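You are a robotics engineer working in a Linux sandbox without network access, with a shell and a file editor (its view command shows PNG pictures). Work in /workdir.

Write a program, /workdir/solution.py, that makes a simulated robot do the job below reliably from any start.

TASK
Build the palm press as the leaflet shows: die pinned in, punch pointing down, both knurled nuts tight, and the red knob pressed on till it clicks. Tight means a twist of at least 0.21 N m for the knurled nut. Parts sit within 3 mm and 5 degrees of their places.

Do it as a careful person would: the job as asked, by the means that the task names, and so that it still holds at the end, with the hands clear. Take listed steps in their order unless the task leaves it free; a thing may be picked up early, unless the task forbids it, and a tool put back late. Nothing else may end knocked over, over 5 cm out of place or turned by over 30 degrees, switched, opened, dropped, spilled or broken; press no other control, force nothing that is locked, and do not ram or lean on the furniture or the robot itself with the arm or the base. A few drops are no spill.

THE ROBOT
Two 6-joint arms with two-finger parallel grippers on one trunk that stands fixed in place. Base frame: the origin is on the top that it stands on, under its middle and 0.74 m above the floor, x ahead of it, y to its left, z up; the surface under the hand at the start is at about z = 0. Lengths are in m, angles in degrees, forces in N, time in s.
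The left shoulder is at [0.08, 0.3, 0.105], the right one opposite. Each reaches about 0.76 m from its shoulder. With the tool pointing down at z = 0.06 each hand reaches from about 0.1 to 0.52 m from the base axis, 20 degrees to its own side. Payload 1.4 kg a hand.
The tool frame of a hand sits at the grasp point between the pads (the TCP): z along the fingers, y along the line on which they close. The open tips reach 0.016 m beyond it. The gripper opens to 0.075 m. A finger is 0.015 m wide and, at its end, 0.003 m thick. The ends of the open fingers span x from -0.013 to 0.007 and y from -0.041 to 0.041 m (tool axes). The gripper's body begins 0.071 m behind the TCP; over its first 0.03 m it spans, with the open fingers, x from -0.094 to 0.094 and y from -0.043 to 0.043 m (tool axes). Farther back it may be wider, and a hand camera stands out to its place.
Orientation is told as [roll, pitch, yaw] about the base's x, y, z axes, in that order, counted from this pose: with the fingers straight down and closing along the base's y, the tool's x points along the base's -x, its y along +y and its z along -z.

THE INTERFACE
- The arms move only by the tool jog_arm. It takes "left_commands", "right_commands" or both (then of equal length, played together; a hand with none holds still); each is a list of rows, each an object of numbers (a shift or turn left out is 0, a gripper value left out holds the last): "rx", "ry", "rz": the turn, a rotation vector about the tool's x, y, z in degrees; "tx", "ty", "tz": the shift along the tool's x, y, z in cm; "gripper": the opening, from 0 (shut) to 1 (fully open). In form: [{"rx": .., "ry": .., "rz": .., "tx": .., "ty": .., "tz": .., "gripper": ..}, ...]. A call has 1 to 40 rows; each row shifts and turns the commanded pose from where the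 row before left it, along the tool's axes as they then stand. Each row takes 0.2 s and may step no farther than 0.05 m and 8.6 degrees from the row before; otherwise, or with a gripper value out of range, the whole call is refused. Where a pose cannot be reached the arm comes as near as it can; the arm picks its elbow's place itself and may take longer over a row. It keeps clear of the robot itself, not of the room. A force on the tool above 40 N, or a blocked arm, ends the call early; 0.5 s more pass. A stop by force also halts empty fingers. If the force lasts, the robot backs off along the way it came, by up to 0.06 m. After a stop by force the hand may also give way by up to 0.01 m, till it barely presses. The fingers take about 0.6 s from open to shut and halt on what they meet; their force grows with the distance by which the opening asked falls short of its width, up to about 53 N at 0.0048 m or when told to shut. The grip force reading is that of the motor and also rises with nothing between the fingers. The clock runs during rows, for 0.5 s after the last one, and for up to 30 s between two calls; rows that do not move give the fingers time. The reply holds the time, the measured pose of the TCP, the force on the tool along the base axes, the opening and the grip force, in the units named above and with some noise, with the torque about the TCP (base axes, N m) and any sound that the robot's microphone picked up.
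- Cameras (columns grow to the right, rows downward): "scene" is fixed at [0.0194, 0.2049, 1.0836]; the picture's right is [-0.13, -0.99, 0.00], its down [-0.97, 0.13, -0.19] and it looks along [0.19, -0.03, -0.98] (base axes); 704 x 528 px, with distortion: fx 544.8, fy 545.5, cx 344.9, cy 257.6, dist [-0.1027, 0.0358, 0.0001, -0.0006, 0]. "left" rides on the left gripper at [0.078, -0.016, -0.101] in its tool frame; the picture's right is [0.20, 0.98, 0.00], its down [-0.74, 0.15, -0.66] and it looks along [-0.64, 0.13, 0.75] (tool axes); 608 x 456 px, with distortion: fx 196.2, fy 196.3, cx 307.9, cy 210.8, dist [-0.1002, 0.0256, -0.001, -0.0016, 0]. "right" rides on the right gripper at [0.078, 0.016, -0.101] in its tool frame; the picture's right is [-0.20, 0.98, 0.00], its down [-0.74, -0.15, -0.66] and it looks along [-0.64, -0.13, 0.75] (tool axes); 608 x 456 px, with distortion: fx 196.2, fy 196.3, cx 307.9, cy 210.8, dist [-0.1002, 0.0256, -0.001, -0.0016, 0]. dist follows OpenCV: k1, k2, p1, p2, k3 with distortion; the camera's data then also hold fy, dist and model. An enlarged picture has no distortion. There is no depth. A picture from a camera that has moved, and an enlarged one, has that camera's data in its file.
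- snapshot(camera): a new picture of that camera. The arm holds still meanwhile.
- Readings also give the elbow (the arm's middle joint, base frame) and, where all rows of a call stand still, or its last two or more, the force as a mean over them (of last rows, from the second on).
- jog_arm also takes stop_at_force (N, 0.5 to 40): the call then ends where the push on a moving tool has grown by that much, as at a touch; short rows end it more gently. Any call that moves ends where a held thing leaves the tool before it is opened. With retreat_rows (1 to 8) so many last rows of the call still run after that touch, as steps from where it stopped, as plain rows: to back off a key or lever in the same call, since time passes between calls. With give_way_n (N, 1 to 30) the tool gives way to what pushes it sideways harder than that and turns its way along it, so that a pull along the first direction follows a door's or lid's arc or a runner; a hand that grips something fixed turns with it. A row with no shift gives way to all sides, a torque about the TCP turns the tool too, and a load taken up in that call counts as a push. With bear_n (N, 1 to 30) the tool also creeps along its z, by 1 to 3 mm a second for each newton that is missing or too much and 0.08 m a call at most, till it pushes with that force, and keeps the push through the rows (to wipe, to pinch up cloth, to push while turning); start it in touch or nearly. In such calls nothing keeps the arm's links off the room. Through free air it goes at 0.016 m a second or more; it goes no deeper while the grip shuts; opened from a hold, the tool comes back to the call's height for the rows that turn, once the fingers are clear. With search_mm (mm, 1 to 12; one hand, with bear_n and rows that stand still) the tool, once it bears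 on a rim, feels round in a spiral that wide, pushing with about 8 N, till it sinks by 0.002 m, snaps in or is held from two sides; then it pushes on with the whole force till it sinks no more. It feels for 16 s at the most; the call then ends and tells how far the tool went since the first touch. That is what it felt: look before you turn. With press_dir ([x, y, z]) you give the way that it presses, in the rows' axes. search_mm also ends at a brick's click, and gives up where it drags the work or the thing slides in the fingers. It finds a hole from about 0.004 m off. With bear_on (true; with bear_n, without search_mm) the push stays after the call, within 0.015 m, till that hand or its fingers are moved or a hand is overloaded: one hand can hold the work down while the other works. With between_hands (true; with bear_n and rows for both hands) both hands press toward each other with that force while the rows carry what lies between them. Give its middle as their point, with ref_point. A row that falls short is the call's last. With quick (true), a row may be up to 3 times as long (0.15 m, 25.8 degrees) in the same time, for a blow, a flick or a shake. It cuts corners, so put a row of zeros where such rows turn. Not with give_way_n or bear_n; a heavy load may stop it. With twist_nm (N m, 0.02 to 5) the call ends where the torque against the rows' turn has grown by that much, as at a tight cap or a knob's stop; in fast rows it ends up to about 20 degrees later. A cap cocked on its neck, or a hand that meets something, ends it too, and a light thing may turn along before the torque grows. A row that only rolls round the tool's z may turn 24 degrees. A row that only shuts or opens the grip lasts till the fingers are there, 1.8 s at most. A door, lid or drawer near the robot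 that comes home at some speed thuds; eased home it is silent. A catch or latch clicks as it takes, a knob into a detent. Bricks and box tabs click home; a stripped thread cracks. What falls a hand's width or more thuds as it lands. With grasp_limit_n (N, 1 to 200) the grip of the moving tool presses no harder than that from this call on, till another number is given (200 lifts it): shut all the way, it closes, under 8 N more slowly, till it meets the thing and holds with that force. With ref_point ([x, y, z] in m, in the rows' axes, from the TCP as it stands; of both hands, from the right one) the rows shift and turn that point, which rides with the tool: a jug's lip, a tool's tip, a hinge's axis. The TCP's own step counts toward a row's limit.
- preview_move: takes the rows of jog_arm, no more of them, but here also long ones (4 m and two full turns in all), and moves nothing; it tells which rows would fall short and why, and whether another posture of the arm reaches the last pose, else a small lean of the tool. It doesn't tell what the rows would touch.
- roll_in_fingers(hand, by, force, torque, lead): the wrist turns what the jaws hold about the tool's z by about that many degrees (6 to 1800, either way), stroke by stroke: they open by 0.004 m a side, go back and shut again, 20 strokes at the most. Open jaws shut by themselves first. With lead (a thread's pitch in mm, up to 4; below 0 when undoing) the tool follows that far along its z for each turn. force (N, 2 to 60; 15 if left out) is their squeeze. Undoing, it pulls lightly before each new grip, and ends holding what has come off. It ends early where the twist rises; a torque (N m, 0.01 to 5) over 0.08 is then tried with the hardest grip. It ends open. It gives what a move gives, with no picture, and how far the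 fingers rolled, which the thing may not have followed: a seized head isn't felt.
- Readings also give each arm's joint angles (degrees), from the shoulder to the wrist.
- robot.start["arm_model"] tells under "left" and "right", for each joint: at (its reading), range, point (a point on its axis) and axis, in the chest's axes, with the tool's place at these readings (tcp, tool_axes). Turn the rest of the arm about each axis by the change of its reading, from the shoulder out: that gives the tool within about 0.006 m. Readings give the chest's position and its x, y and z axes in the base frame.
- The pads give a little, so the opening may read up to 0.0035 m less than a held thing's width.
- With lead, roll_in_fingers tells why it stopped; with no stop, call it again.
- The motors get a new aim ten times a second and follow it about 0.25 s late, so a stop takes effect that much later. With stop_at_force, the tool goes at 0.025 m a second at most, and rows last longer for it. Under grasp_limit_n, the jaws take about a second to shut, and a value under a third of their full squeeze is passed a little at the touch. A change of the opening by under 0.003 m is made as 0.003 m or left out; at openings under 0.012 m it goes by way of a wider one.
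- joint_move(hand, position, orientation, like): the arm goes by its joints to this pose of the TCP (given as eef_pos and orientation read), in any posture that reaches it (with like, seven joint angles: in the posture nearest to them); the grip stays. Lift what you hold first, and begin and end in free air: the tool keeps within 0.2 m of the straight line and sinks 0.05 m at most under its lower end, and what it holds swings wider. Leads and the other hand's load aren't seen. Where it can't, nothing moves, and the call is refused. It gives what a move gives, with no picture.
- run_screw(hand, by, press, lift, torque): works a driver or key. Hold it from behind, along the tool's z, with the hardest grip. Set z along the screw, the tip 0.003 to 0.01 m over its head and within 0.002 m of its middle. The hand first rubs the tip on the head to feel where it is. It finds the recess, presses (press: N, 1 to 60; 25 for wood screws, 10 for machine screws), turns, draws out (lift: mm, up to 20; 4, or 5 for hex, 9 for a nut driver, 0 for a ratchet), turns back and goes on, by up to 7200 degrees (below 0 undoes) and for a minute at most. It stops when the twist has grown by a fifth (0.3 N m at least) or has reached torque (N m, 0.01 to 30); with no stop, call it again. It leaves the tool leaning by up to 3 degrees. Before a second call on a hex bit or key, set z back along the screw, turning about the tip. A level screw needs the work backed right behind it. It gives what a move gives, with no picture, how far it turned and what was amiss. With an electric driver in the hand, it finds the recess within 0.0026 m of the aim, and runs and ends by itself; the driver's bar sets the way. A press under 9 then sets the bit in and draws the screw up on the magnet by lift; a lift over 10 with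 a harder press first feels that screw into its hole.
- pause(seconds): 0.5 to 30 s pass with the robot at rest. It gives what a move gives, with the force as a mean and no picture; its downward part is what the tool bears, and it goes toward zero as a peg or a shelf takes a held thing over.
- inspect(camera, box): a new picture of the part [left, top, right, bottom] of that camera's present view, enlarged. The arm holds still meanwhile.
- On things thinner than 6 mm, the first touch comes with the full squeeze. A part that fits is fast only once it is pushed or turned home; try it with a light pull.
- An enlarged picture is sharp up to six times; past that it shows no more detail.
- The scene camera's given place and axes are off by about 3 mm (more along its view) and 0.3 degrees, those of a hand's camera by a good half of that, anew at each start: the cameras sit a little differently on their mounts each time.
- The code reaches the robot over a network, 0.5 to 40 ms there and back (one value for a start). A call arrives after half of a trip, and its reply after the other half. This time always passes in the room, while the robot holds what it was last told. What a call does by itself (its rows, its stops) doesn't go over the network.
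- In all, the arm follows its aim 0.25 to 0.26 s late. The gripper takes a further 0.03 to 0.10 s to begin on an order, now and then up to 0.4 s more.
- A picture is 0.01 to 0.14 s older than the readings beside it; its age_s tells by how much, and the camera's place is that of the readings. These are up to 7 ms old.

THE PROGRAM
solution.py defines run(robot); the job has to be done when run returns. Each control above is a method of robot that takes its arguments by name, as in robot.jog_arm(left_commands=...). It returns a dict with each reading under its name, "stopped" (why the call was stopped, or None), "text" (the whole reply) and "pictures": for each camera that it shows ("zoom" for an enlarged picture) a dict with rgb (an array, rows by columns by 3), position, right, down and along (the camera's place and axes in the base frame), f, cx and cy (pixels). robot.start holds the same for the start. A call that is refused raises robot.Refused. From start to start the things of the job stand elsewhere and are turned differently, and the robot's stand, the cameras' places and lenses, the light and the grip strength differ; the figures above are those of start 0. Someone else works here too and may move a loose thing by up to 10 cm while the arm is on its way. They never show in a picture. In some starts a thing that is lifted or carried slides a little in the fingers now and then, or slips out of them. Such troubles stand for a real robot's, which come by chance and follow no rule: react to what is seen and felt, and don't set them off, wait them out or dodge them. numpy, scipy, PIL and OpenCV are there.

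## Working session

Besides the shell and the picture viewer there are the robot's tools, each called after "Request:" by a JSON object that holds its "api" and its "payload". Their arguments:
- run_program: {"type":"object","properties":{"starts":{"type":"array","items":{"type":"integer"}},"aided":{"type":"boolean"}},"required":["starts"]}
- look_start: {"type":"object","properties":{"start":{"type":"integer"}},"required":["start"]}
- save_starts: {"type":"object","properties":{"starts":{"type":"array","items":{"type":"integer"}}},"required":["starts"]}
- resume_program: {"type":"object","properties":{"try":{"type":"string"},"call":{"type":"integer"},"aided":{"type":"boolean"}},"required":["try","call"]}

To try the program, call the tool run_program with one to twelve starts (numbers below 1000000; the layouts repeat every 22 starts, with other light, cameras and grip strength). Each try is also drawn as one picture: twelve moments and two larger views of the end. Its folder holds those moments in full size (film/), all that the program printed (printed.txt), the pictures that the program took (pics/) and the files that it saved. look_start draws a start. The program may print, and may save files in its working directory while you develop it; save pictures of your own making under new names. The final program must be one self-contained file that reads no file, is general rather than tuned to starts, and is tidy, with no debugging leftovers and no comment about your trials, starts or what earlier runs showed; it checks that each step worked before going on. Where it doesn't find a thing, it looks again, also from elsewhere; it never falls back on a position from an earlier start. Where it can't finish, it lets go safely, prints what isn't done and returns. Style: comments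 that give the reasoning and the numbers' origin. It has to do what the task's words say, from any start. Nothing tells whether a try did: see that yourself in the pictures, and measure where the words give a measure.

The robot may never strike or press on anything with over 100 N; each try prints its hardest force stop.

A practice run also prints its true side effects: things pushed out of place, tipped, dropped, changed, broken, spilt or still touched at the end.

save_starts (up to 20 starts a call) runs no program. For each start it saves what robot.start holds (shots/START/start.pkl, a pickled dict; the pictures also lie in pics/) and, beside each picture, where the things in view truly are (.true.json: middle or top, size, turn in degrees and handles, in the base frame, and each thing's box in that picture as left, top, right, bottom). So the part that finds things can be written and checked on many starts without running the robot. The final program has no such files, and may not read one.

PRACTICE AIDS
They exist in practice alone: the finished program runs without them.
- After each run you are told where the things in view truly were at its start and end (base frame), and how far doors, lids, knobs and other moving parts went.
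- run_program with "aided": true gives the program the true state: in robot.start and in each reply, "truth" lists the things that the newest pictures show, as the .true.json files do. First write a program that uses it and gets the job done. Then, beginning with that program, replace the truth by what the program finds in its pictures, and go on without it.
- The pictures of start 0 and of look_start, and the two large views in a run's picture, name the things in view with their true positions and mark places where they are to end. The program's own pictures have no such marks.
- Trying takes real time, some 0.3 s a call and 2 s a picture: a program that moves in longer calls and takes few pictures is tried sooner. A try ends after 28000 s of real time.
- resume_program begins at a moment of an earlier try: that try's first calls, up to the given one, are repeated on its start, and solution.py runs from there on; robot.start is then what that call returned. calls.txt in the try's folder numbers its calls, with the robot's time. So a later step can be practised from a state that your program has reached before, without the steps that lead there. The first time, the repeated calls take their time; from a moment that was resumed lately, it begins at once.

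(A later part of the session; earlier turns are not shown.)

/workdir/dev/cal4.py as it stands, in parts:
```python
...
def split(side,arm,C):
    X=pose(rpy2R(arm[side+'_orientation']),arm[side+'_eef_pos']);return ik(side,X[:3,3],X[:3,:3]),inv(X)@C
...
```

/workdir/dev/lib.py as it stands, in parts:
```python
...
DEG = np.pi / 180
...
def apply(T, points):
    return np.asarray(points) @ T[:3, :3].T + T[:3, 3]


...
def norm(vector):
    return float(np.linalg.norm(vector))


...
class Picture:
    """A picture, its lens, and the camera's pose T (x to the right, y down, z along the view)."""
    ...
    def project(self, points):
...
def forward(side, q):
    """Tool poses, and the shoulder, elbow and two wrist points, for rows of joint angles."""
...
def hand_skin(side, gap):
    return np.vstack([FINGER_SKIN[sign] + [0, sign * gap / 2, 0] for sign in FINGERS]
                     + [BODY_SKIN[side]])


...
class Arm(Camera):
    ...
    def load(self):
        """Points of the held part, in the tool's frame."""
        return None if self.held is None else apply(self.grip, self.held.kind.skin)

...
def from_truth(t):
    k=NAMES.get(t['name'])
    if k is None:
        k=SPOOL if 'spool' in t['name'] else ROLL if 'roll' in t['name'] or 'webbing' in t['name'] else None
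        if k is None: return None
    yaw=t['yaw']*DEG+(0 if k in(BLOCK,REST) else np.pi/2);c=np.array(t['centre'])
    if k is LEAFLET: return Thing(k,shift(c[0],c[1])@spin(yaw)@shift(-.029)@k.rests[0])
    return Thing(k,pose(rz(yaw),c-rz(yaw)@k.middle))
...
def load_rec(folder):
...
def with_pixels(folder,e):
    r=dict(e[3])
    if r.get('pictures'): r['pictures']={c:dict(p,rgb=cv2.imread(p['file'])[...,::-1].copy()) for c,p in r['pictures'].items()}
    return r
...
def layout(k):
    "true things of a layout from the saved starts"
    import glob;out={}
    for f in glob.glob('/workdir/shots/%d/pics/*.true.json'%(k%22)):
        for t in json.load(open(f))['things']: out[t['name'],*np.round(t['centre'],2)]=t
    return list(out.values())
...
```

```bash
cd /workdir/dev; cat > o_pv4.py <<'EOF'
from lib import *
B,F=pickle.load(open('pv2.pkl','rb'))
B=[b for b in B if b[1]<2 and 'other' not in b[3]]
S={g:hand_skin('left',g) for g in (.036,.075)}
P=[];SS=[]
for g,w,T,*_ in B:
    p=(apply(T,S[g])-[.06,.3*(1-2*w),0])*1000;k=np.argsort(np.hypot(p[:,0],p[:,1]*.6))[:900];P.append(p[k]);SS.append(S[g][k]*1000)
P=np.array(P);SS=np.array(SS)
def dist(x,full=False):
    L,h,r,z0,z1,r2,x0=x[:7]
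    a=np.sqrt((P[...,0]-x0)**2+np.maximum(np.abs(P[...,1])-L,0)**2+(P[...,2]-h)**2)-r
    b=np.sqrt(P[...,0]**2+P[...,1]**2+(P[...,2]-np.clip(P[...,2],z0,z1))**2)-r2
    d=np.minimum(a,b)
    return (d.min(1),d.argmin(1),a.min(1)<b.min(1)) if full else d.min(1)
r=least_squares(dist,[50,35,55,80,130,62,0],loss='soft_l1',f_scale=3,diff_step=1e-2,x_scale=10);print(r.x,np.percentile(r.fun,[0,2,10,50,90,98,100]))
d,k,low=dist(r.x,True);s=SS[np.arange(len(k)),k]
for name,m in (('tip',s[:,2]>-10),('finger',(s[:,2]<=-10)&(s[:,2]>-63)),('cam',(s[:,2]<=-63)&(s[:,0]>30)),('back',(s[:,2]<=-63)&(s[:,0]<-60)),('mid',(s[:,2]<=-63)&(s[:,0]>=-60)&(s[:,0]<=30))):
    for l in (True,False):
        x=d[m&(low==l)]
        if len(x): print(name,l,len(x),np.percentile(x,[0,10,50,90,100]).round())
EOF
python3 o_pv4.py
```

```text
[ 71.18  38.4   41.73 118.18 110.13  65.53   1.03] [-26.03 -12.53  -6.57   0.13   4.8    9.12  94.16]
tip True 78 [-5. -2.  1.  5. 85.]
finger True 139 [-13.  -4.   0.   3.  94.]
finger False 51 [-16.  -6.  -1.   3.  14.]
cam True 29 [-26. -14.  -4.   5.  58.]
cam False 133 [-15.  -9.  -1.   7.  14.]
back True 18 [-13.  -9.  -1.   3.   5.]
back False 10 [2. 2. 5. 6. 9.]
mid True 3 [0. 0. 1. 1. 1.]
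mid False 69 [-15.  -6.   1.   5.   7.]
```

```bash
cd /workdir/runs; grep -n "=====plan die " -A42 030_start73/log.txt | head -60 | cut -c1-230
```

```text
147:132 =====plan die merit=162.65 at=[300.77 403.88   9.42] lean=0 how=('left', 0, -10, 61, -10, -180, 0) release=0.00
148-134 lying#136 die merit=0.89 ag=0.83 moved=[-1.33 -0.8   2.75  0.34  0.15  0.34] at=[299.38 403.07  12.23]
149-136 lying#137 die merit=0.89 ag=0.83 moved=[ 0.71 -0.87  0.03  0.05  0.03 -0.29] at=[300.16 402.16  12.28]
150-142 shut  gap=43.8mm force=56.30 aim=[-0.23 -0.12 -0.1  -0.06  0.06  0.22] pulled=[-0.42  0.48  0.97  0.13 -0.19 -0.29]
151-143 held#138 die ag=0.80 moved=[-0.23  0.93 -0.08  0.05 -0.58 -0.27] grip=[-15.35  -0.05  13.03]
152-144 seating  merit=209.10 release=0.00
153-151 held#139 die ag=0.80 moved=[ 0.04 -0.04  0.24 -0.56 -0.12  0.1 ] grip=[-15.29  -0.08  12.83]
154-154 base#140 press base ag=0.78 moved=[-0.99 -0.92 -2.45  0.17  0.3  -0.09]
155-154 base#141 press base ag=0.78 moved=[-0.99 -0.92 -2.45  0.17  0.3  -0.09]
156-154 base#142 press base ag=0.78 moved=[-0.99 -0.92 -2.45  0.17  0.3  -0.09]
157-163 lower  aim=74.8mm off=[0.15 0.25 2.92 0.05 0.11 0.02] force=[0.4, -3.1, -0.6] push=1.3mm
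158-164 lower  aim=62.7mm off=[-0.77 -0.34 -0.61  0.06  0.01 -0.09] force=[1.7, -3.2, -1.5] push=0.7mm
159-165 lower  aim=47.1mm off=[ 0.46 -0.17  2.27 -0.12 -0.3   0.06] force=[-0.2, -0.8, -0.7] push=8.7mm
160-166 lower  aim=34.3mm off=[ 0.46 -0.14 -0.7  -0.03 -0.3  -0.02] force=[-0.5, 0.4, -0.3] push=8.2mm
161-167 lower  aim=18.6mm off=[ 0.13 -0.05  0.91 -0.04  0.1  -0.  ] force=[-0.1, -0.1, -1.2] push=9.1mm
162-168 lower  aim=9.5mm off=[-0.99  0.56 -0.35  0.06  0.11 -0.08] force=[0.4, -0.2, -0.6] push=8.0mm
163-169 held#143 die ag=0.81 moved=[ 0.08  0.04  0.16 -0.21 -0.4   0.1 ] grip=[-15.26  -0.12  12.78]
164-172 base#144 press base ag=0.50 moved=[ 0.15  0.12 -0.13  0.03  0.07  0.07]
165-172 base#145 press base ag=0.50 moved=[ 0.15  0.12 -0.13  0.03  0.07  0.07]
166-172 base#146 press base ag=0.50 moved=[ 0.15  0.12 -0.13  0.03  0.07  0.07]
167-181 start  off=[ 0.18 -0.01 -0.05  0.05 -0.01 -0.06]
168-182 lower  aim=4.0mm off=[ 0.6  -1.81  2.52 -0.43 -0.22 -0.07] force=[-0.4, -0.9, -1.1] push=6.7mm
169-183 lower  aim=2.5mm off=[ 0.01 -0.3   1.57 -0.04 -0.01  0.02] force=[0.0, 0.2, -0.7] push=8.1mm
170-184 lower  aim=0.0mm off=[-0.18  0.26  1.42  0.06 -0.01  0.04] force=[-0.8, 0.0, -0.4] push=9.5mm
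171-184 down  by=1.5mm
172-190 base#147 press base ag=0.80 moved=[-0.17  0.12  1.39 -0.09 -0.26  0.03]
173-190 base#148 press base ag=0.80 moved=[-0.17  0.12  1.39 -0.09 -0.26  0.03]
174-190 base#149 press base ag=0.80 moved=[-0.17  0.12  1.39 -0.09 -0.26  0.03]
175-191 after#150 die ag=0.46 off=[ 0.03  0.53  3.05 -1.32  2.93  0.21] shown=0.99
176-191 TROUBLE  why=the die is not seen in its place
177-197 base#151 press base ag=0.78 moved=[-0.09 -0.42  0.   -0.03  0.04 -0.05]
178-197 base#152 press base ag=0.78 moved=[-0.09 -0.42  0.   -0.03  0.04 -0.05]
179-197 base#153 press base ag=0.78 moved=[-0.09 -0.42  0.   -0.03  0.04 -0.05]
180-198 after#154 die ag=0.44 off=[-0.27  0.65  2.82 -0.94  3.13  0.41] shown=1.00
181-201 guess#155 ram plate n=6 best=[(0.5, 'ram plate')] at=[ 468.84 -175.51   19.  ]
182-201 guess#156 ram plate n=142 best=[(1.3, 'ram plate'), (1.3, 'ram plate'), (1.23, 'ram plate')] at=[ 477.26 -188.42   16.  ]
183-202 guess#157 spacer n=2 best=[(0.66, 'spacer')] at=[475.46  88.26  14.  ]
184-202 guess#158 knurled nut n=91 best=[(1.1, 'knurled nut'), (0.97, 'spacer'), (0.96, 'spacer')] at=[478.97  87.88  10.79]
185-203 guess#159  n=2 best=[] at=[476.07  72.21  14.  ]
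186-203 guess#160 knurled nut n=91 best=[(1.25, 'knurled nut'), (1.23, 'knurled nut'), (0.82, 'knurled nut')] at=[479.59  71.65  10.79]
187-204 guess#161  n=2 best=[] at=[476.53  60.64  14.  ]
188-204 guess#162 knurled nut n=91 best=[(1.21, 'knurled nut'), (0.78, 'knurled nut'), (0.7, 'knurled nut')] at=[480.05  59.94  10.79]
189-205 guess#163 knurled nut n=2 best=[(0.35, 'knurled nut')] at=[477.66 -17.92  14.  ]
```

View /workdir/runs/030_start73/film.png

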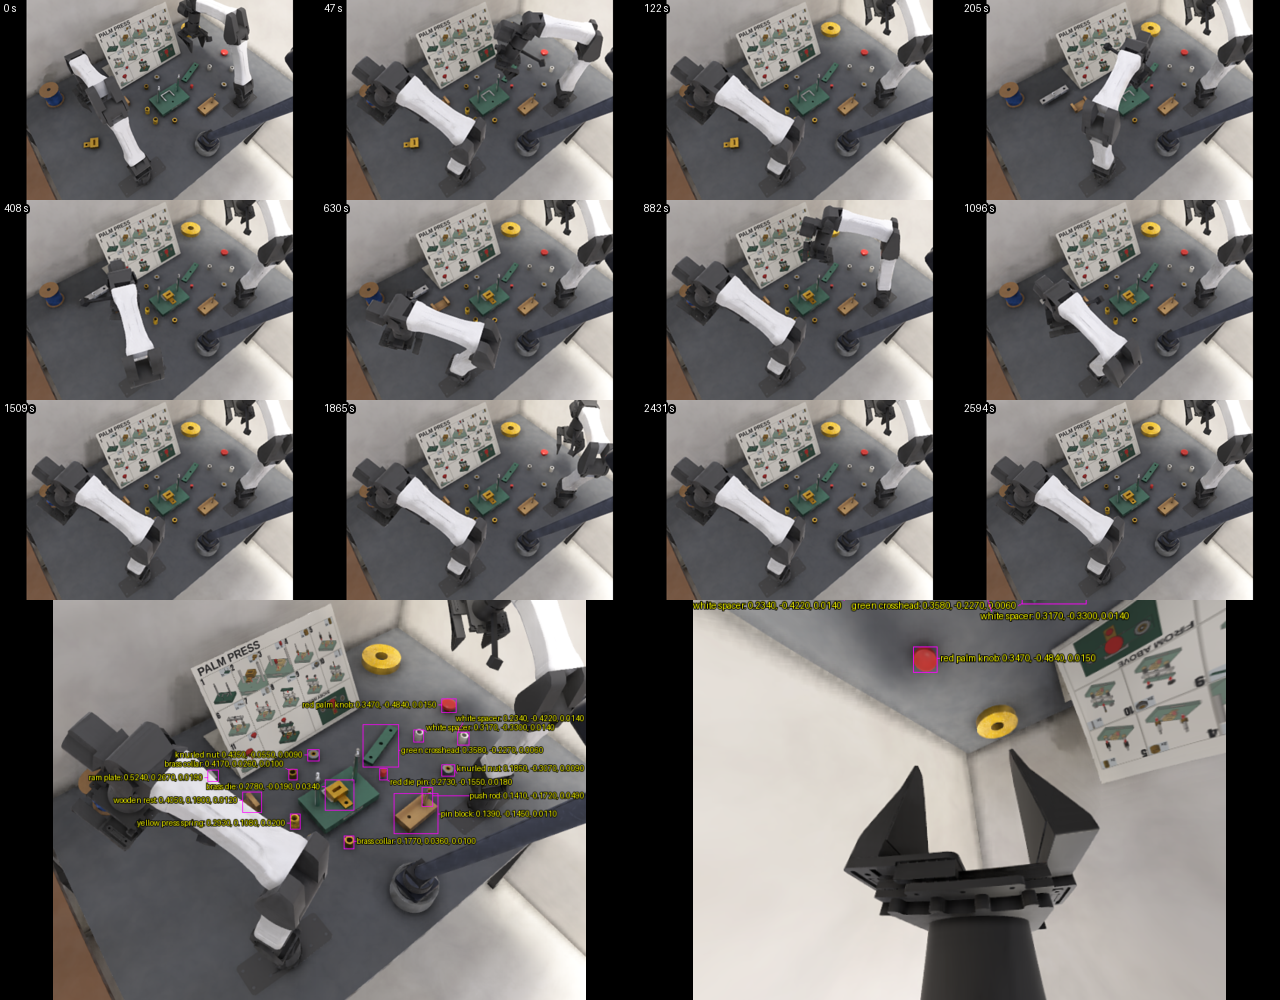

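```bash
cd /workdir/dev; cat > o_tr.py <<'EOF'
from lib import *
run,name,a,b=sys.argv[1],sys.argv[2],int(sys.argv[3]),int(sys.argv[4])
near=np.array(eval(sys.argv[5])) if len(sys.argv)>5 else None
last=None
for n,nm,kw,r in load_rec('/workdir/runs/'+run):
    if not a<=n<=b: continue
    side='left' if 'left_commands' in kw or kw.get('hand')=='left' else 'right' if 'right_commands' in kw or kw.get('hand')=='right' else None
    ts=[(t['centre'],t['yaw'],t['tilt']) for t in r.get('truth',[]) if name in t['name'] and (near is None or norm(np.array(t['centre'])[:2]-near)<.12)]
    if side or ts!=last: print(n,nm[:4],*((side[0],len(kw.get(side+'_commands',[])),r[side+'_eef_pos'],r[side+'_orientation'],r[side+'_finger_gap'],r[side+'_contact_force']) if side else ()),ts if ts!=last else '',r['stopped'] or '',*re.findall('heard.*',r['text'])[:1])
    last=ts
EOF
python3 o_tr.py 030_start73 "brass die" 166 192; python3 - <<'EOF'
from lib import *
for k in range(22):
    d={t['name']:t['centre'][:2] for t in layout(k)}
    print(k,[ (n[:12],d[n]) for n in d if n in('press base','leaflet','yellow webbing roll','blue cord spool') or from_truth(dict(name=n,yaw=0,centre=[0,0,0])) is None])
EOF
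```

```text
166 jog_ l 7 [0.2915, -0.0267, 0.091] [2.2, 12.1, -178.6] 0.0438 [-0.5, 0.4, -0.3] [([0.282, -0.02, 0.069], -90.0, 1)] 
167 jog_ l 7 [0.2913, -0.0267, 0.0769] [2.2, 11.7, -178.6] 0.0438 [-0.1, -0.1, -1.2] [([0.281, -0.02, 0.055], -90.0, 0)] 
168 jog_ l 6 [0.2901, -0.0262, 0.0665] [2.1, 11.7, -178.7] 0.0438 [0.4, -0.2, -0.6] [([0.281, -0.02, 0.045], -90.0, 0)] 
173 jog_ l 3 [0.2906, -0.0256, 0.0634] [1.7, 11.5, -178.7] 0.0438 [-3.1, 5.3, -3.6] [([0.28, -0.019, 0.042], -90.0, 0)] 
174 jog_ l 3 [0.2908, -0.0274, 0.0647] [1.8, 11.6, -179.1] 0.0438 [-2.4, 4.2, -4.1] [([0.281, -0.021, 0.043], -90.0, 0)] 
175 jog_ l 3 [0.2915, -0.0273, 0.0665] [1.9, 11.6, -179.0] 0.0438 [-1.4, 2.8, -3.9] [([0.281, -0.021, 0.044], -90.0, 0)] 
176 jog_ l 3 [0.2913, -0.0274, 0.0663] [2.0, 11.5, -178.7] 0.0438 [0.1, 0.9, -3.3]  
177 jog_ l 3 [0.2911, -0.0276, 0.0662] [2.1, 11.4, -178.8] 0.0438 [0.6, -2.2, -1.6]  
178 jog_ l 3 [0.2913, -0.0264, 0.0642] [1.8, 11.6, -178.8] 0.0438 [1.5, -2.6, -1.5] [([0.281, -0.02, 0.042], -90.0, 0)] 
179 jog_ l 3 [0.2911, -0.0261, 0.0643] [1.8, 11.4, -178.8] 0.0438 [-0.6, 2.3, -5.3]  
180 jog_ l 3 [0.2896, -0.028, 0.0651] [1.9, 11.5, -179.2] 0.0438 [0.4, -0.4, -3.4] [([0.281, -0.021, 0.043], -90.0, 0)] 
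181 jog_ l 3 [0.2913, -0.027, 0.0652] [1.9, 11.5, -178.9] 0.0438 [-1.3, -1.5, -3.3]  
182 jog_ l 4 [0.2916, -0.0286, 0.0638] [2.4, 11.7, -178.8] 0.0438 [-0.4, -0.9, -1.1] [([0.282, -0.022, 0.042], -90.0, 0)] 
183 jog_ l 4 [0.2911, -0.0273, 0.0613] [2.0, 11.5, -178.8] 0.0438 [0.0, 0.2, -0.7] [([0.281, -0.021, 0.04], -90.0, 0)] 
184 jog_ l 4 [0.2909, -0.0268, 0.0587] [1.9, 11.5, -178.8] 0.0438 [-0.8, 0.0, -0.4] [([0.281, -0.02, 0.037], -90.0, 0)] 
185 jog_ l 1 [0.2883, -0.0261, 0.0559] [1.8, 10.6, -179.0] 0.0438 [-1.6, 3.3, -1.4] [([0.278, -0.019, 0.035], -90.0, 1)] 
186 jog_ l 3 [0.287, -0.0253, 0.0561] [1.4, 10.5, -179.2] 0.0508 [-1.6, 2.0, -1.6] [([0.278, -0.019, 0.034], -90.0, 0)] 
187 jog_ l 13 [0.2869, -0.0231, 0.1412] [0.6, 10.0, -179.4] 0.0508 [-1.6, 1.8, -3.1]  
192 join l 0 [0.287, -0.0232, 0.1412] [0.6, 10.0, -179.4] 0.0508 [0.4, 0.0, -0.6]  
0 [('press base', [0.285, 0.08])]
1 []
2 [('press base', [0.285, 0.08])]
3 []
4 [('leaflet', [0.572, -0.166])]
5 [('blue cord sp', [0.635, 0.44])]
6 [('press base', [0.285, 0.08]), ('yellow webbi', [0.625, -0.37])]
7 [('blue cord sp', [0.635, 0.44])]
8 [('leaflet', [0.556, 0.157])]
9 []
10 []
11 [('blue cord sp', [0.635, 0.44])]
12 []
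13 [('blue cord sp', [0.585, 0.39])]
14 []
15 [('press base', [0.285, 0.08])]
16 [('press base', [0.285, -0.12])]
17 [('leaflet', [0.551, 0.166])]
18 [('press base', [0.285, 0.08])]
19 [('press base', [0.285, -0.12])]
20 [('yellow webbi', [0.575, -0.42])]
21 [('press base', [0.285, 0.08])]
```

```bash
cd /workdir/dev; cat > o_wall.py <<'EOF'
from lib import *
for q in ([-83,3,69,87,89,-90],[-72,5,71,85,90,-83],[-73,4,71,85,90,-86]):
    T,J=forward('right',np.array(q)*DEG);print(apply(T[0],hand_skin('right',.075))[:,1].min(),J[0,:,1].min())
ims=[]
for run,base in (('030_start72',(.285,.08)),('030_start79',(.235,-.07))):
    L=load_rec('/workdir/runs/'+run);acc=np.zeros((500,700,3));cnt=np.zeros((500,700,1))+1e-6
    G=np.moveaxis(np.mgrid[.55:-.45:-.002,.7:-.7:-.002,0:1],0,-1)[:,:,0]+[*base,0]
    for e in L[:1]+[e for e in L[:135] if e[1]=='snapshot'][-4:]:
        r=with_pixels(run,e)
        for c,d in r['pictures'].items():
            if c!='scene' and e[0]==0: continue
            p=Picture(d);u=p.project(G).astype(np.float32);ok=((u>0)&(u<p.size-1)).all(2)&((G-p.eye)@p.T[:3,2]>.05)
            if c=='scene' or 1:
                im=cv2.remap(p.rgb,u,None,cv2.INTER_LINEAR);new=ok&(cnt[...,0]<.5);acc[new]=im[new];cnt[new]=1
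    im=np.uint8(acc)[...,::-1].copy()
    for k in range(0,700,50): im[:,k]=(0,255,255)
    for k in range(25,500,50): im[k]=(0,255,255)
    im[275]=im[:,350][0]=(0,0,255);im[:,350]=(0,0,255)
    ims.append(im)
cv2.imwrite('/workdir/view/wall.png',np.hstack(ims))
EOF
python3 o_wall.py
```

```text
-0.6812604665938047 -0.5727554020817134
-0.681850177710411 -0.5760995992292205
-0.6809913275689832 -0.5724013865865452
```

View /workdir/view/wall.png

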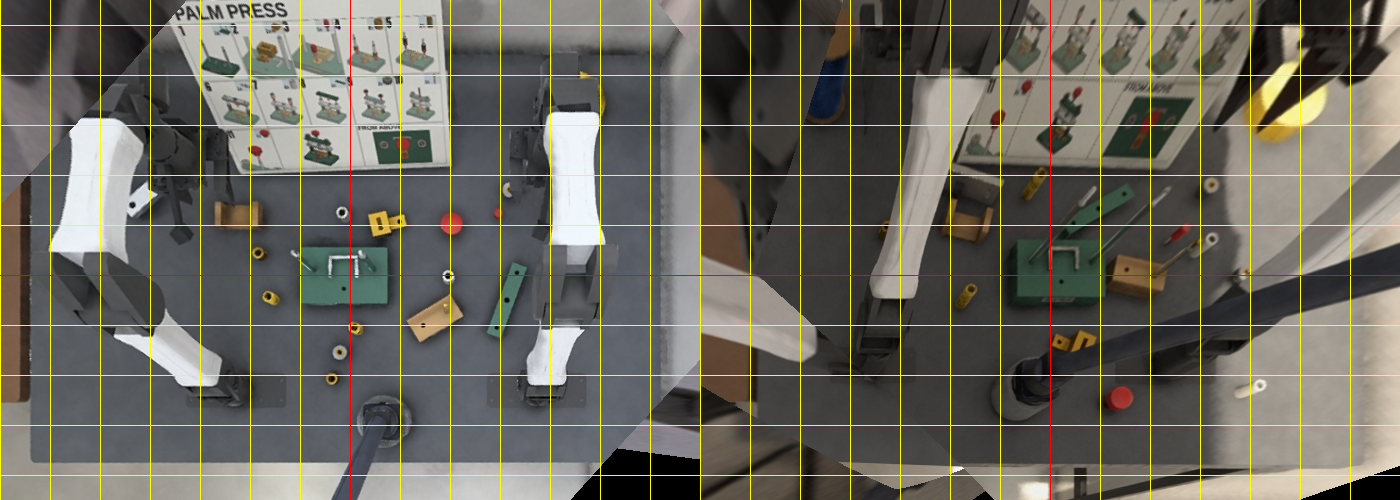

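```bash
cd /workdir/runs; cat > ../dev/tl.sh <<'EOF'
#!/bin/bash
# tl.sh RUN from to : log lines between two call numbers
awk -v a=$2 -v b=$3 '$1>=a && $1<=b' /workdir/runs/$1/log.txt | grep -v "${4:-guess#}" | awk '{k=$2;sub(/#.*/,"",k); if(k=="base"&&$1==p)next; p=(k=="base")?$1:-1; print}' | cut -c1-${5:-200}
EOF
chmod +x ../dev/tl.sh; grep -n "TROUBLE" 030_start{76,80,70,77,79}/log.txt | cut -c1-140 | sed 's/030_start//;s/.log.txt:[0-9]*:/ /'
```

```text
76 271 TROUBLE  why=the right arm stopped: out of reach
76 272 TROUBLE  why=the right arm stopped: out of reach
76 322 TROUBLE  why=the collar is held up 19 mm over its place
76 508 TROUBLE  why=the spring does not go in
76 513 TROUBLE  why=the left hand is held 8 mm off its aim
76 526 TROUBLE  why=the spring is not where it was seen
76 621 TROUBLE  why=from close by it is a ram plate that leans 148 degrees
76 621 TROUBLE  why=no grip brings the ram plate to its place
76 648 TROUBLE  why=the ram plate is held up 70 mm over its place
76 943 TROUBLE  why=the knurled nut is not where it was seen
80 147 TROUBLE  why=the left arm stopped: out of reach
80 157 TROUBLE  why=the left arm stopped: out of reach
80 384 TROUBLE  why=the spring does not go in
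80 463 TROUBLE  why=from close by it is a ram plate that leans 48 degrees
80 468 TROUBLE  why=from close by it is a ram plate that leans 91 degrees
70 306 TROUBLE  why=the collar is not where it was seen
70 447 TROUBLE  why=the spring does not go in
70 910 TROUBLE  why=no grip brings the knurled nut to its place
77 759 TROUBLE  why=the knurled nut is not where it was seen
79 540 TROUBLE  why=the ram plate is not where it was seen
79 622 TROUBLE  why=the spacer is not where it was seen
79 931 TROUBLE  why=the spacer is not where it was seen
79 1153 TROUBLE  why=no spacer is to be seen
79 1352 TROUBLE  why=no spacer is to be seen
79 1652 TROUBLE  why=no grip brings the knurled nut to its place
79 1654 TROUBLE  why=the knurled nut is not where it was seen
79 1688 TROUBLE  why=the knurled nut is not where it was seen
79 1875 TROUBLE  why=the right arm stopped: out of reach
79 1883 TROUBLE  why=the right arm stopped: out of reach
79 1891 TROUBLE  why=the right arm stopped: out of reach
```

```bash
cd /workdir/dev; ./tl.sh 030_start80 335 410; ./tl.sh 030_start70 405 470 | grep -v "base#" | cut -c1-150
```

```text
336 base#142 press base ag=0.85 moved=[-0.11 -0.14 -0.49 -0.   -0.03 -0.04]
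341 start  off=[-0.07 -0.28 -0.21  0.11 -0.07  0.07]
342 lower  aim=102.3mm off=[-0.25  0.05 -1.8   0.12  0.21  0.  ] force=[2.5, -1.7, 1.9] push=-1.3mm
343 lower  aim=98.0mm off=[ 0.3   1.13 -2.72  0.4   0.34  0.04] force=[2.3, -3.2, 3.1] push=-3.1mm
344 lower  aim=87.0mm off=[-0.47  0.55  0.19  0.18  0.   -0.13] force=[3.8, -1.7, 2.7] push=-1.9mm
345 lower  aim=83.2mm off=[-0.04 -0.05  0.94 -0.16  0.07 -0.04] force=[2.8, -3.2, 3.0] push=-1.0mm
346 lower  aim=80.1mm off=[-0.3  -0.54  3.89 -0.16 -0.06 -0.01] force=[3.4, -3.4, 5.6] push=3.1mm
347 lower  aim=80.0mm off=[ 0.31  0.01  3.65 -0.54 -0.55  0.12] force=[-0.2, -0.3, 7.5] push=12.2mm
350 felt  off=[ 0.7   0.18 84.24 -1.12 -3.13 -0.25] text=None
353 base#145 press base ag=0.82 moved=[-0.92 -0.36  0.08 -0.02 -0.07 -0.28]
360 start  off=[-0.08 -0.22  0.34 -0.11 -0.06  0.01]
361 lower  aim=81.8mm off=[-0.13 -0.45  2.3  -0.11 -0.06  0.01] force=[4.5, -3.5, 5.7] push=6.2mm
362 lower  aim=80.1mm off=[-0.05 -0.48  3.81 -0.19 -0.27 -0.06] force=[1.3, -2.9, 7.4] push=10.0mm
365 felt  off=[ 0.21 -0.88 84.29 -1.48 -2.25 -0.39] text=None
368 base#147 press base ag=0.81 moved=[-0.12  0.12  0.07 -0.02 -0.   -0.07]
369 start  off=[ 0.24  0.15  0.65 -0.19  0.14  0.07]
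370 lower  aim=82.2mm off=[-0.21  0.27  2.3  -0.27 -0.07  0.1 ] force=[4.4, -5.0, 6.6] push=2.5mm
371 lower  aim=80.5mm off=[-0.85 -0.55  3.39 -0.35 -0.27 -0.07] force=[1.0, 0.1, 4.6] push=8.4mm
374 felt  off=[ 0.55 -0.44 84.44 -1.83 -2.05 -0.61] text=None
377 base#149 press base ag=0.81 moved=[ 0.23  0.3  -0.02 -0.04  0.08  0.13]
378 start  off=[0.11 0.21 0.01 0.12 0.29 0.07]
379 lower  aim=81.5mm off=[-0.07 -0.62  2.54 -0.39 -0.33 -0.01] force=[3.4, -1.7, 4.3] push=3.5mm
380 lower  aim=80.0mm off=[ 0.06 -0.6   3.79 -0.33 -0.39  0.03] force=[1.9, -1.0, 6.9] push=9.1mm
383 felt  off=[ 0.6  -0.01 84.47 -1.37 -1.77 -0.5 ] text=None
384 TROUBLE  why=the spring does not go in
386 seating  merit=857.36 release=23.2mm
390 base#151 press base ag=0.82 moved=[-0.07 -0.09 -0.32  0.06  0.14 -0.15]
392 lower  aim=108.0mm off=[-0.29  0.55 -0.8   0.11  0.09  0.02] force=[2.3, -2.3, 2.2] push=-1.5mm
395 base#154 press base ag=0.85 moved=[-0.2   0.12 -0.47 -0.06  0.01 -0.04]
400 start  off=[-0.23 -0.22  0.27  0.11 -0.11  0.25]
401 lower  aim=102.8mm off=[-0.75  0.96  0.79  0.33  0.23  0.12] force=[1.7, -1.9, 1.1] push=1.3mm
402 lower  aim=99.6mm off=[-0.57  0.68 -3.68  0.12  0.03  0.01] force=[2.2, -1.8, 1.3] push=-2.3mm
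403 lower  aim=87.0mm off=[-1.31  0.47  1.08  0.07  0.37 -0.08] force=[2.6, -1.7, 1.4] push=1.2mm
404 lower  aim=84.1mm off=[-1.23 -0.34 -0.92  0.14  0.3  -0.15] force=[2.6, -1.6, 3.7] push=0.3mm
405 lower  aim=79.2mm off=[-1.17  1.1  -2.19  0.28  0.44  0.05] force=[2.4, -2.5, 1.9] push=-1.9mm
406 lower  aim=62.0mm off=[-1.25  1.3  -0.1   0.28  0.44  0.05] force=[3.1, -1.9, 2.3] push=-2.0mm
407 lower  aim=46.9mm off=[-1.62  0.73  1.1   0.12  0.03 -0.09] force=[2.6, -0.7, 2.1] push=-1.0mm
408 lower  aim=33.0mm off=[-1.44  0.74  0.42 -0.08  0.1   0.04] force=[-0.3, 1.5, 3.3] push=4.4mm
409 lower  aim=23.2mm off=[-1.64  0.56  0.15  0.13  0.17 -0.02] force=[0.0, 0.9, 1.9] push=4.6mm
409 down  by=23.4mm
409 start  off=[-0.13  0.73  0.54  0.13  0.11 -0.02]
410 lower  aim=82.0mm off=[-0.73  0.12  1.79  0.13  0.11 -0.12] force=[3.5, -5.3, 3.6] push=-0.6mm
411 lower  aim=79.8mm off=[ 0.02  0.32  3.79 -0.48 -0.24  0.07] force=[1.6, -3.9, 4.5] push=3.3mm
412 lower  aim=79.6mm off=[-1.09 -0.46  3.36 -0.52 -0.37 -0.09] force=[0.5, -0.1, 5.2] push=12.2mm
415 felt  off=[-0.72 -0.52 83.85 -2.22 -2.23 -0.4 ] text=None
427 start  off=[-1.14  0.03 -0.05  0.08  0.05  0.01]
428 lower  aim=81.5mm off=[-0.4   0.17  2.55 -0.31 -0.07  0.17] force=[2.6, -3.3, 3.9] push=-4.2mm
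429 lower  aim=80.0mm off=[ 0.02  0.42  3.12 -0.19 -0.09  0.01] force=[0.3, -1.6, 5.1] push=7.5mm
432 felt  off=[-0.47 -0.2  83.37 -1.88 -1.97 -0.2 ] text=None
440 start  off=[-0.4   0.13 -0.22  0.08  0.04  0.05]
441 lower  aim=81.3mm off=[-0.61  0.61  2.42  0.17  0.09  0.05] force=[1.7, -2.8, 3.1] push=-0.4mm
442 lower  aim=79.7mm off=[-0.22  0.45  3.65 -0.62 -0.34 -0.06] force=[0.9, -1.8, 3.1] push=3.4mm
443 lower  aim=79.3mm off=[ 0.    0.8   3.82 -0.49 -0.38 -0.02] force=[-1.4, 2.5, 0.8] push=6.7mm
446 felt  off=[-0.97 -0.4  83.28 -1.74 -2.03 -0.13] text=None
447 TROUBLE  why=the spring does not go in
449 seating  merit=763.84 release=23.2mm
457 lower  aim=108.0mm off=[ 0.08  0.46 -3.08  0.62  0.34  0.16] force=[3.6, -4.8, 3.3] push=-5.8mm
462 start  off=[ 0.06 -0.12  0.25 -0.04 -0.04 -0.02]
463 lower  aim=102.7mm off=[-0.27  0.87  1.21 -0.05 -0.04 -0.02] force=[3.7, -5.1, 3.0] push=-4.3mm
464 lower  aim=100.0mm off=[ 0.17 -0.26  1.98 -0.13 -0.09 -0.02] force=[3.1, -5.1, 4.0] push=-2.3mm
465 lower  aim=98.0mm off=[ 0.12  0.54 -3.01  0.04  0.01 -0.02] force=[2.8, -5.3, 2.6] push=-5.3mm
466 lower  aim=87.0mm off=[-0.63  0.07  2.12  0.22  0.1  -0.12] force=[2.5, -3.7, 1.6] push=-0.9mm
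467 lower  aim=87.0mm off=[-0.03  0.48 -2.94  0.26  0.23  0.05] force=[3.3, -4.6, 2.3] push=-3.9mm
468 lower  aim=80.1mm off=[-0.61  0.35  2.87 -0.31 -0.19 -0.03] force=[3.4, -3.8, 3.2] push=-0.9mm
469 lower  aim=78.9mm off=[-1.1  -0.08  3.35 -0.43 -0.38  0.01] force=[-0.8, -0.6, 4.0] push=11.5mm
```

```bash
cd /workdir/runs; python3 - <<'EOF'
import glob,re
for f in sorted(glob.glob('029*/log.txt')+glob.glob('030*/log.txt')):
    kind=None;out=[]
    for l in open(f):
        if '=====plan' in l: kind=l.split('=====plan ')[1].split(' merit')[0];how=re.search(r'how=(.*?) release',l)[1]
        if ' felt ' in l:
            z=[float(x) for x in re.search(r'off=\[(.*?)\]',l)[1].split()];out.append('%s %s z%.1f'%(l.split()[0],kind,z[2]))
    print(f[:11],'; '.join(out))
EOF
cd ../dev; python3 o_tr.py 030_start80 spring 344 350 "(.297,.03)" | cut -c1-200;  python3 o_tr.py 030_start80 spring 403 406 "(.297,.03)"| cut -c1-200; python3 o_tr.py 030_start70 spring 410 412 "(.297,-.12)"| cut -c1-200;  ./tl.sh 030_start70 470 500 base | cut -c1-100
```

```text
029_start44 567 spacer z-0.3; 615 spacer z0.1; 661 crosshead z12.4; 725 crosshead z20.3
029_start45 
029_start46 262 collar z34.6; 356 spring z82.3; 367 spring z82.3; 892 push rod z0.1
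029_start47 299 collar z34.4; 410 spring z15.7; 571 spacer z29.2; 585 spacer z31.4; 600 spacer z31.1; 616 spacer z1.4
030_start45 
030_start70 265 collar z103.7; 281 collar z99.3; 292 collar z46.1; 353 collar z27.9; 397 spring z83.3; 415 spring z83.8; 432 spring z83.4; 446 spring z83.3; 472 spring z82.7; 486 spring z83.4; 503 spring z83.2; 517 spring z43.6; 560 spring z9.0
030_start71 162 die z0.0; 276 collar z49.0
030_start72 
030_start73 
030_start74 141 die z2.0; 152 die z1.9; 167 die z2.2; 431 spring z9.0
030_start75 128 die z2.9; 279 collar z33.4; 486 spacer z0.1; 536 spacer z-0.2
030_start76 197 die pin z18.6; 316 collar z92.7; 344 collar z93.3; 454 spring z84.9; 473 spring z84.6; 490 spring z84.1; 507 spring z84.4; 738 spacer z-0.3; 782 spacer z0.5; 1081 push rod z42.6
030_start77 164 die z-0.7; 297 collar z104.3; 313 collar z86.5; 405 spring z28.9; 506 spacer z0.1; 545 spacer z-0.1; 583 crosshead z19.6; 600 crosshead z19.9; 614 crosshead z-1.1; 973 push rod z41.6
030_start79 288 die pin z-0.7; 306 die pin z-0.4
030_start80 269 collar z34.4; 310 collar z34.1; 350 spring z84.2; 365 spring z84.3; 374 spring z84.4; 383 spring z84.5; 587 spacer z-1.3; 627 spacer z30.4
030_start83 226 die pin z14.6; 240 die pin z14.9; 257 die pin z1.7; 343 collar z104.1
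344 jog_ l 5 [0.299, 0.0911, 0.1574] [0.5, -18.9, -46.4] 0.0196 [3.8, -1.7, 2.7] [([0.298, 0.086, 0.151], 162.0, 0)] 
345 jog_ l 4 [0.2994, 0.0906, 0.1543] [0.2, -19.1, -46.2] 0.0196 [2.8, -3.2, 3.0] [([0.298, 0.085, 0.148], 162.0, 0)] 
346 jog_ l 4 [0.2991, 0.0901, 0.1542] [0.3, -19.2, -46.2] 0.0196 [3.4, -3.4, 5.6]  
347 jog_ l 4 [0.2995, 0.0908, 0.1538] [0.4, -19.8, -46.1] 0.0196 [-0.2, -0.3, 7.5] [([0.298, 0.086, 0.148], 162.0, 1)] 
348 join l 0 [0.299, 0.0906, 0.1542] [0.4, -19.8, -46.2] 0.0196 [-2.8, 2.4, -2.6]  
349 jog_ l 3 [0.2987, 0.0903, 0.1532] [1.8, -21.9, -47.0] 0.0196 [-3.2, 2.5, 10.9] [([0.298, 0.086, 0.148], 162.0, 3)] 
350 join l 0 [0.2989, 0.0912, 0.1543] [2.0, -22.0, -47.0] 0.0196 [0.2, 0.9, 1.0]  
403 jog_ l 5 [0.2998, 0.0923, 0.1583] [0.2, -18.8, -45.9] 0.0196 [2.6, -1.7, 1.4] [([0.298, 0.087, 0.152], 163.0, 1)] 
404 jog_ l 4 [0.2998, 0.0914, 0.1534] [0.3, -18.8, -46.0] 0.0196 [2.6, -1.6, 3.7] [([0.299, 0.087, 0.147], 163.0, 1)] 
405 jog_ l 4 [0.2998, 0.0927, 0.1472] [0.3, -18.6, -45.8] 0.0196 [2.4, -2.5, 1.9] [([0.298, 0.088, 0.141], 163.0, 2)] 
406 jog_ l 8 [0.2995, 0.0927, 0.1321] [0.3, -18.6, -45.8] 0.0196 [3.1, -1.9, 2.3] [([0.298, 0.088, 0.126], 163.0, 2)] 
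410 jog_ l 4 [0.2942, -0.0676, 0.1604] [0.2, -22.4, -60.5] 0.0194 [3.5, -5.3, 3.6] [([0.299, -0.064, 0.148], 44.0, 1)] 
411 jog_ l 4 [0.2948, -0.0671, 0.1603] [0.2, -23.1, -60.3] 0.0194 [1.6, -3.9, 4.5]  
412 jog_ l 4 [0.2936, -0.0679, 0.1597] [0.3, -23.2, -60.5] 0.0194 [0.5, -0.1, 5.2]  
472 felt  off=[-1.23 -1.04 82.71 -2.17 -2.38 -0.25] text=None
480 start  off=[-0.35  0.25  0.01  0.03  0.08  0.02]
481 lower  aim=81.5mm off=[-0.06  0.47  2.21  0.03  0.08  0.02] force=[3.2, -5.9, 3.7] push=-1.9mm
482 lower  aim=79.7mm off=[-0.61  0.06  3.86 -0.48 -0.43 -0.02] force=[1.8, -3.1, 2.9] push=2.1mm
483 lower  aim=79.6mm off=[-0.13  0.67  3.46 -0.4  -0.17  0.12] force=[-3.8, 5.0, -2.3] push=6.5mm
486 felt  off=[-0.26 -0.78 83.4  -2.36 -2.4  -0.22] text=None
498 start  off=[-0.4   0.58  0.44  0.09  0.03  0.05]
499 lower  aim=81.9mm off=[-0.29  0.67  1.86 -0.04 -0.15 -0.02] force=[2.2, -4.6, 3.3] push=-1.1mm
500 lower  aim=79.8mm off=[-0.2   0.81  3.29 -0.17 -0.11  0.04] force=[1.6, -4.5, 7.5] push=8.3mm
```

```bash
cd /workdir/dev; ls; wc -l src/*.py; cat build.py; cat t_x.py; cat sub.py
```

```text
__pycache__
aid.py
base.py
build.py
cal1.pkl
cal1.py
cal2.pkl
cal2.py
cal3.py
cal4.py
cal5.py
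cal6.py
cal7.py
cal8.py
cmp.py
dims.py
dims2.py
e1.py
e2.py
e3.py
fd.py
fd2.py
grip.py
kin.py
kin0.py
lay.py
lay2.py
lib.py
meas.py
mont.py
o_a.py
o_b.py
o_coil.py
o_coil2.py
o_coil3.py
o_id.py
o_nut.py
o_oor.py
o_plan.py
o_pv.py
o_pv2.py
o_pv3.py
o_pv4.py
o_relay.py
o_tr.py
o_wall.py
plot.py
pv2.pkl
room.py
src
src_029
stiff.py
stiff2.py
stops.py
sub.py
t_cal.py
t_common.py
t_pv.py
t_seq.py
t_settle.py
t_views.py
t_x.py
tl.sh
vis.py
vv.py
x0.pkl
   114 src/10_geometry.py
   148 src/20_shapes.py
   127 src/25_things.py
   140 src/30_pictures.py
   103 src/35_colours.py
   148 src/40_arm.py
   254 src/45_hand.py
   150 src/50_table.py
   240 src/55_finding.py
    96 src/60_survey.py
   519 src/70_handling.py
   112 src/80_fastening.py
   183 src/90_job.py
  2334 total
import glob,sys
src=''.join(open(f).read() for f in sorted(glob.glob('/workdir/dev/src/*.py')))
aid=open('/workdir/dev/aid.py').read()
open('/workdir/dev/lib.py','w').write(src+'\n\n'+aid)
if len(sys.argv)>1:
    extra='' if sys.argv[1]=='final' else '\n\n'+aid+'\n\n'+open(sys.argv[1]).read()
    open('/workdir/solution.py','w').write(src.rstrip('\n')+'\n'+extra)
_run=run
def run(robot):
    robot=NOTE['robot']=Rec(robot,limit=5000,calls=2000);NOTE['keep']=True;NOTE['log']=open('log.txt','w');t0=time.process_time()
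    try: _run(robot)
    except (Exception,Watchdog) as e: print('CRASH',repr(e),traceback.format_exc()[-700:])
    print('cpu',round(time.process_time()-t0),'real',round(time.time()-robot.t0))
def sub(p,a,b):
    p='/workdir/dev/'+p if p.endswith('.py') else __import__('glob').glob('/workdir/dev/src/%s*.py'%p)[0]
    s=open(p).read();assert s.count(a)==1,(p,s.count(a),a);open(p,'w').write(s.replace(a,b))
def between(p,a,b,new):
    "replace from the start of a up to (not including) b; b=None: to the end"
    p='/workdir/dev/'+p if p.endswith('.py') else __import__('glob').glob('/workdir/dev/src/%s*.py'%p)[0]
    s=open(p).read();assert s.count(a)==1,(p,s.count(a),a);i=s.index(a);j=len(s) if b is None else s.index(b,i+1);open(p,'w').write(s[:i]+new+s[j:])
```

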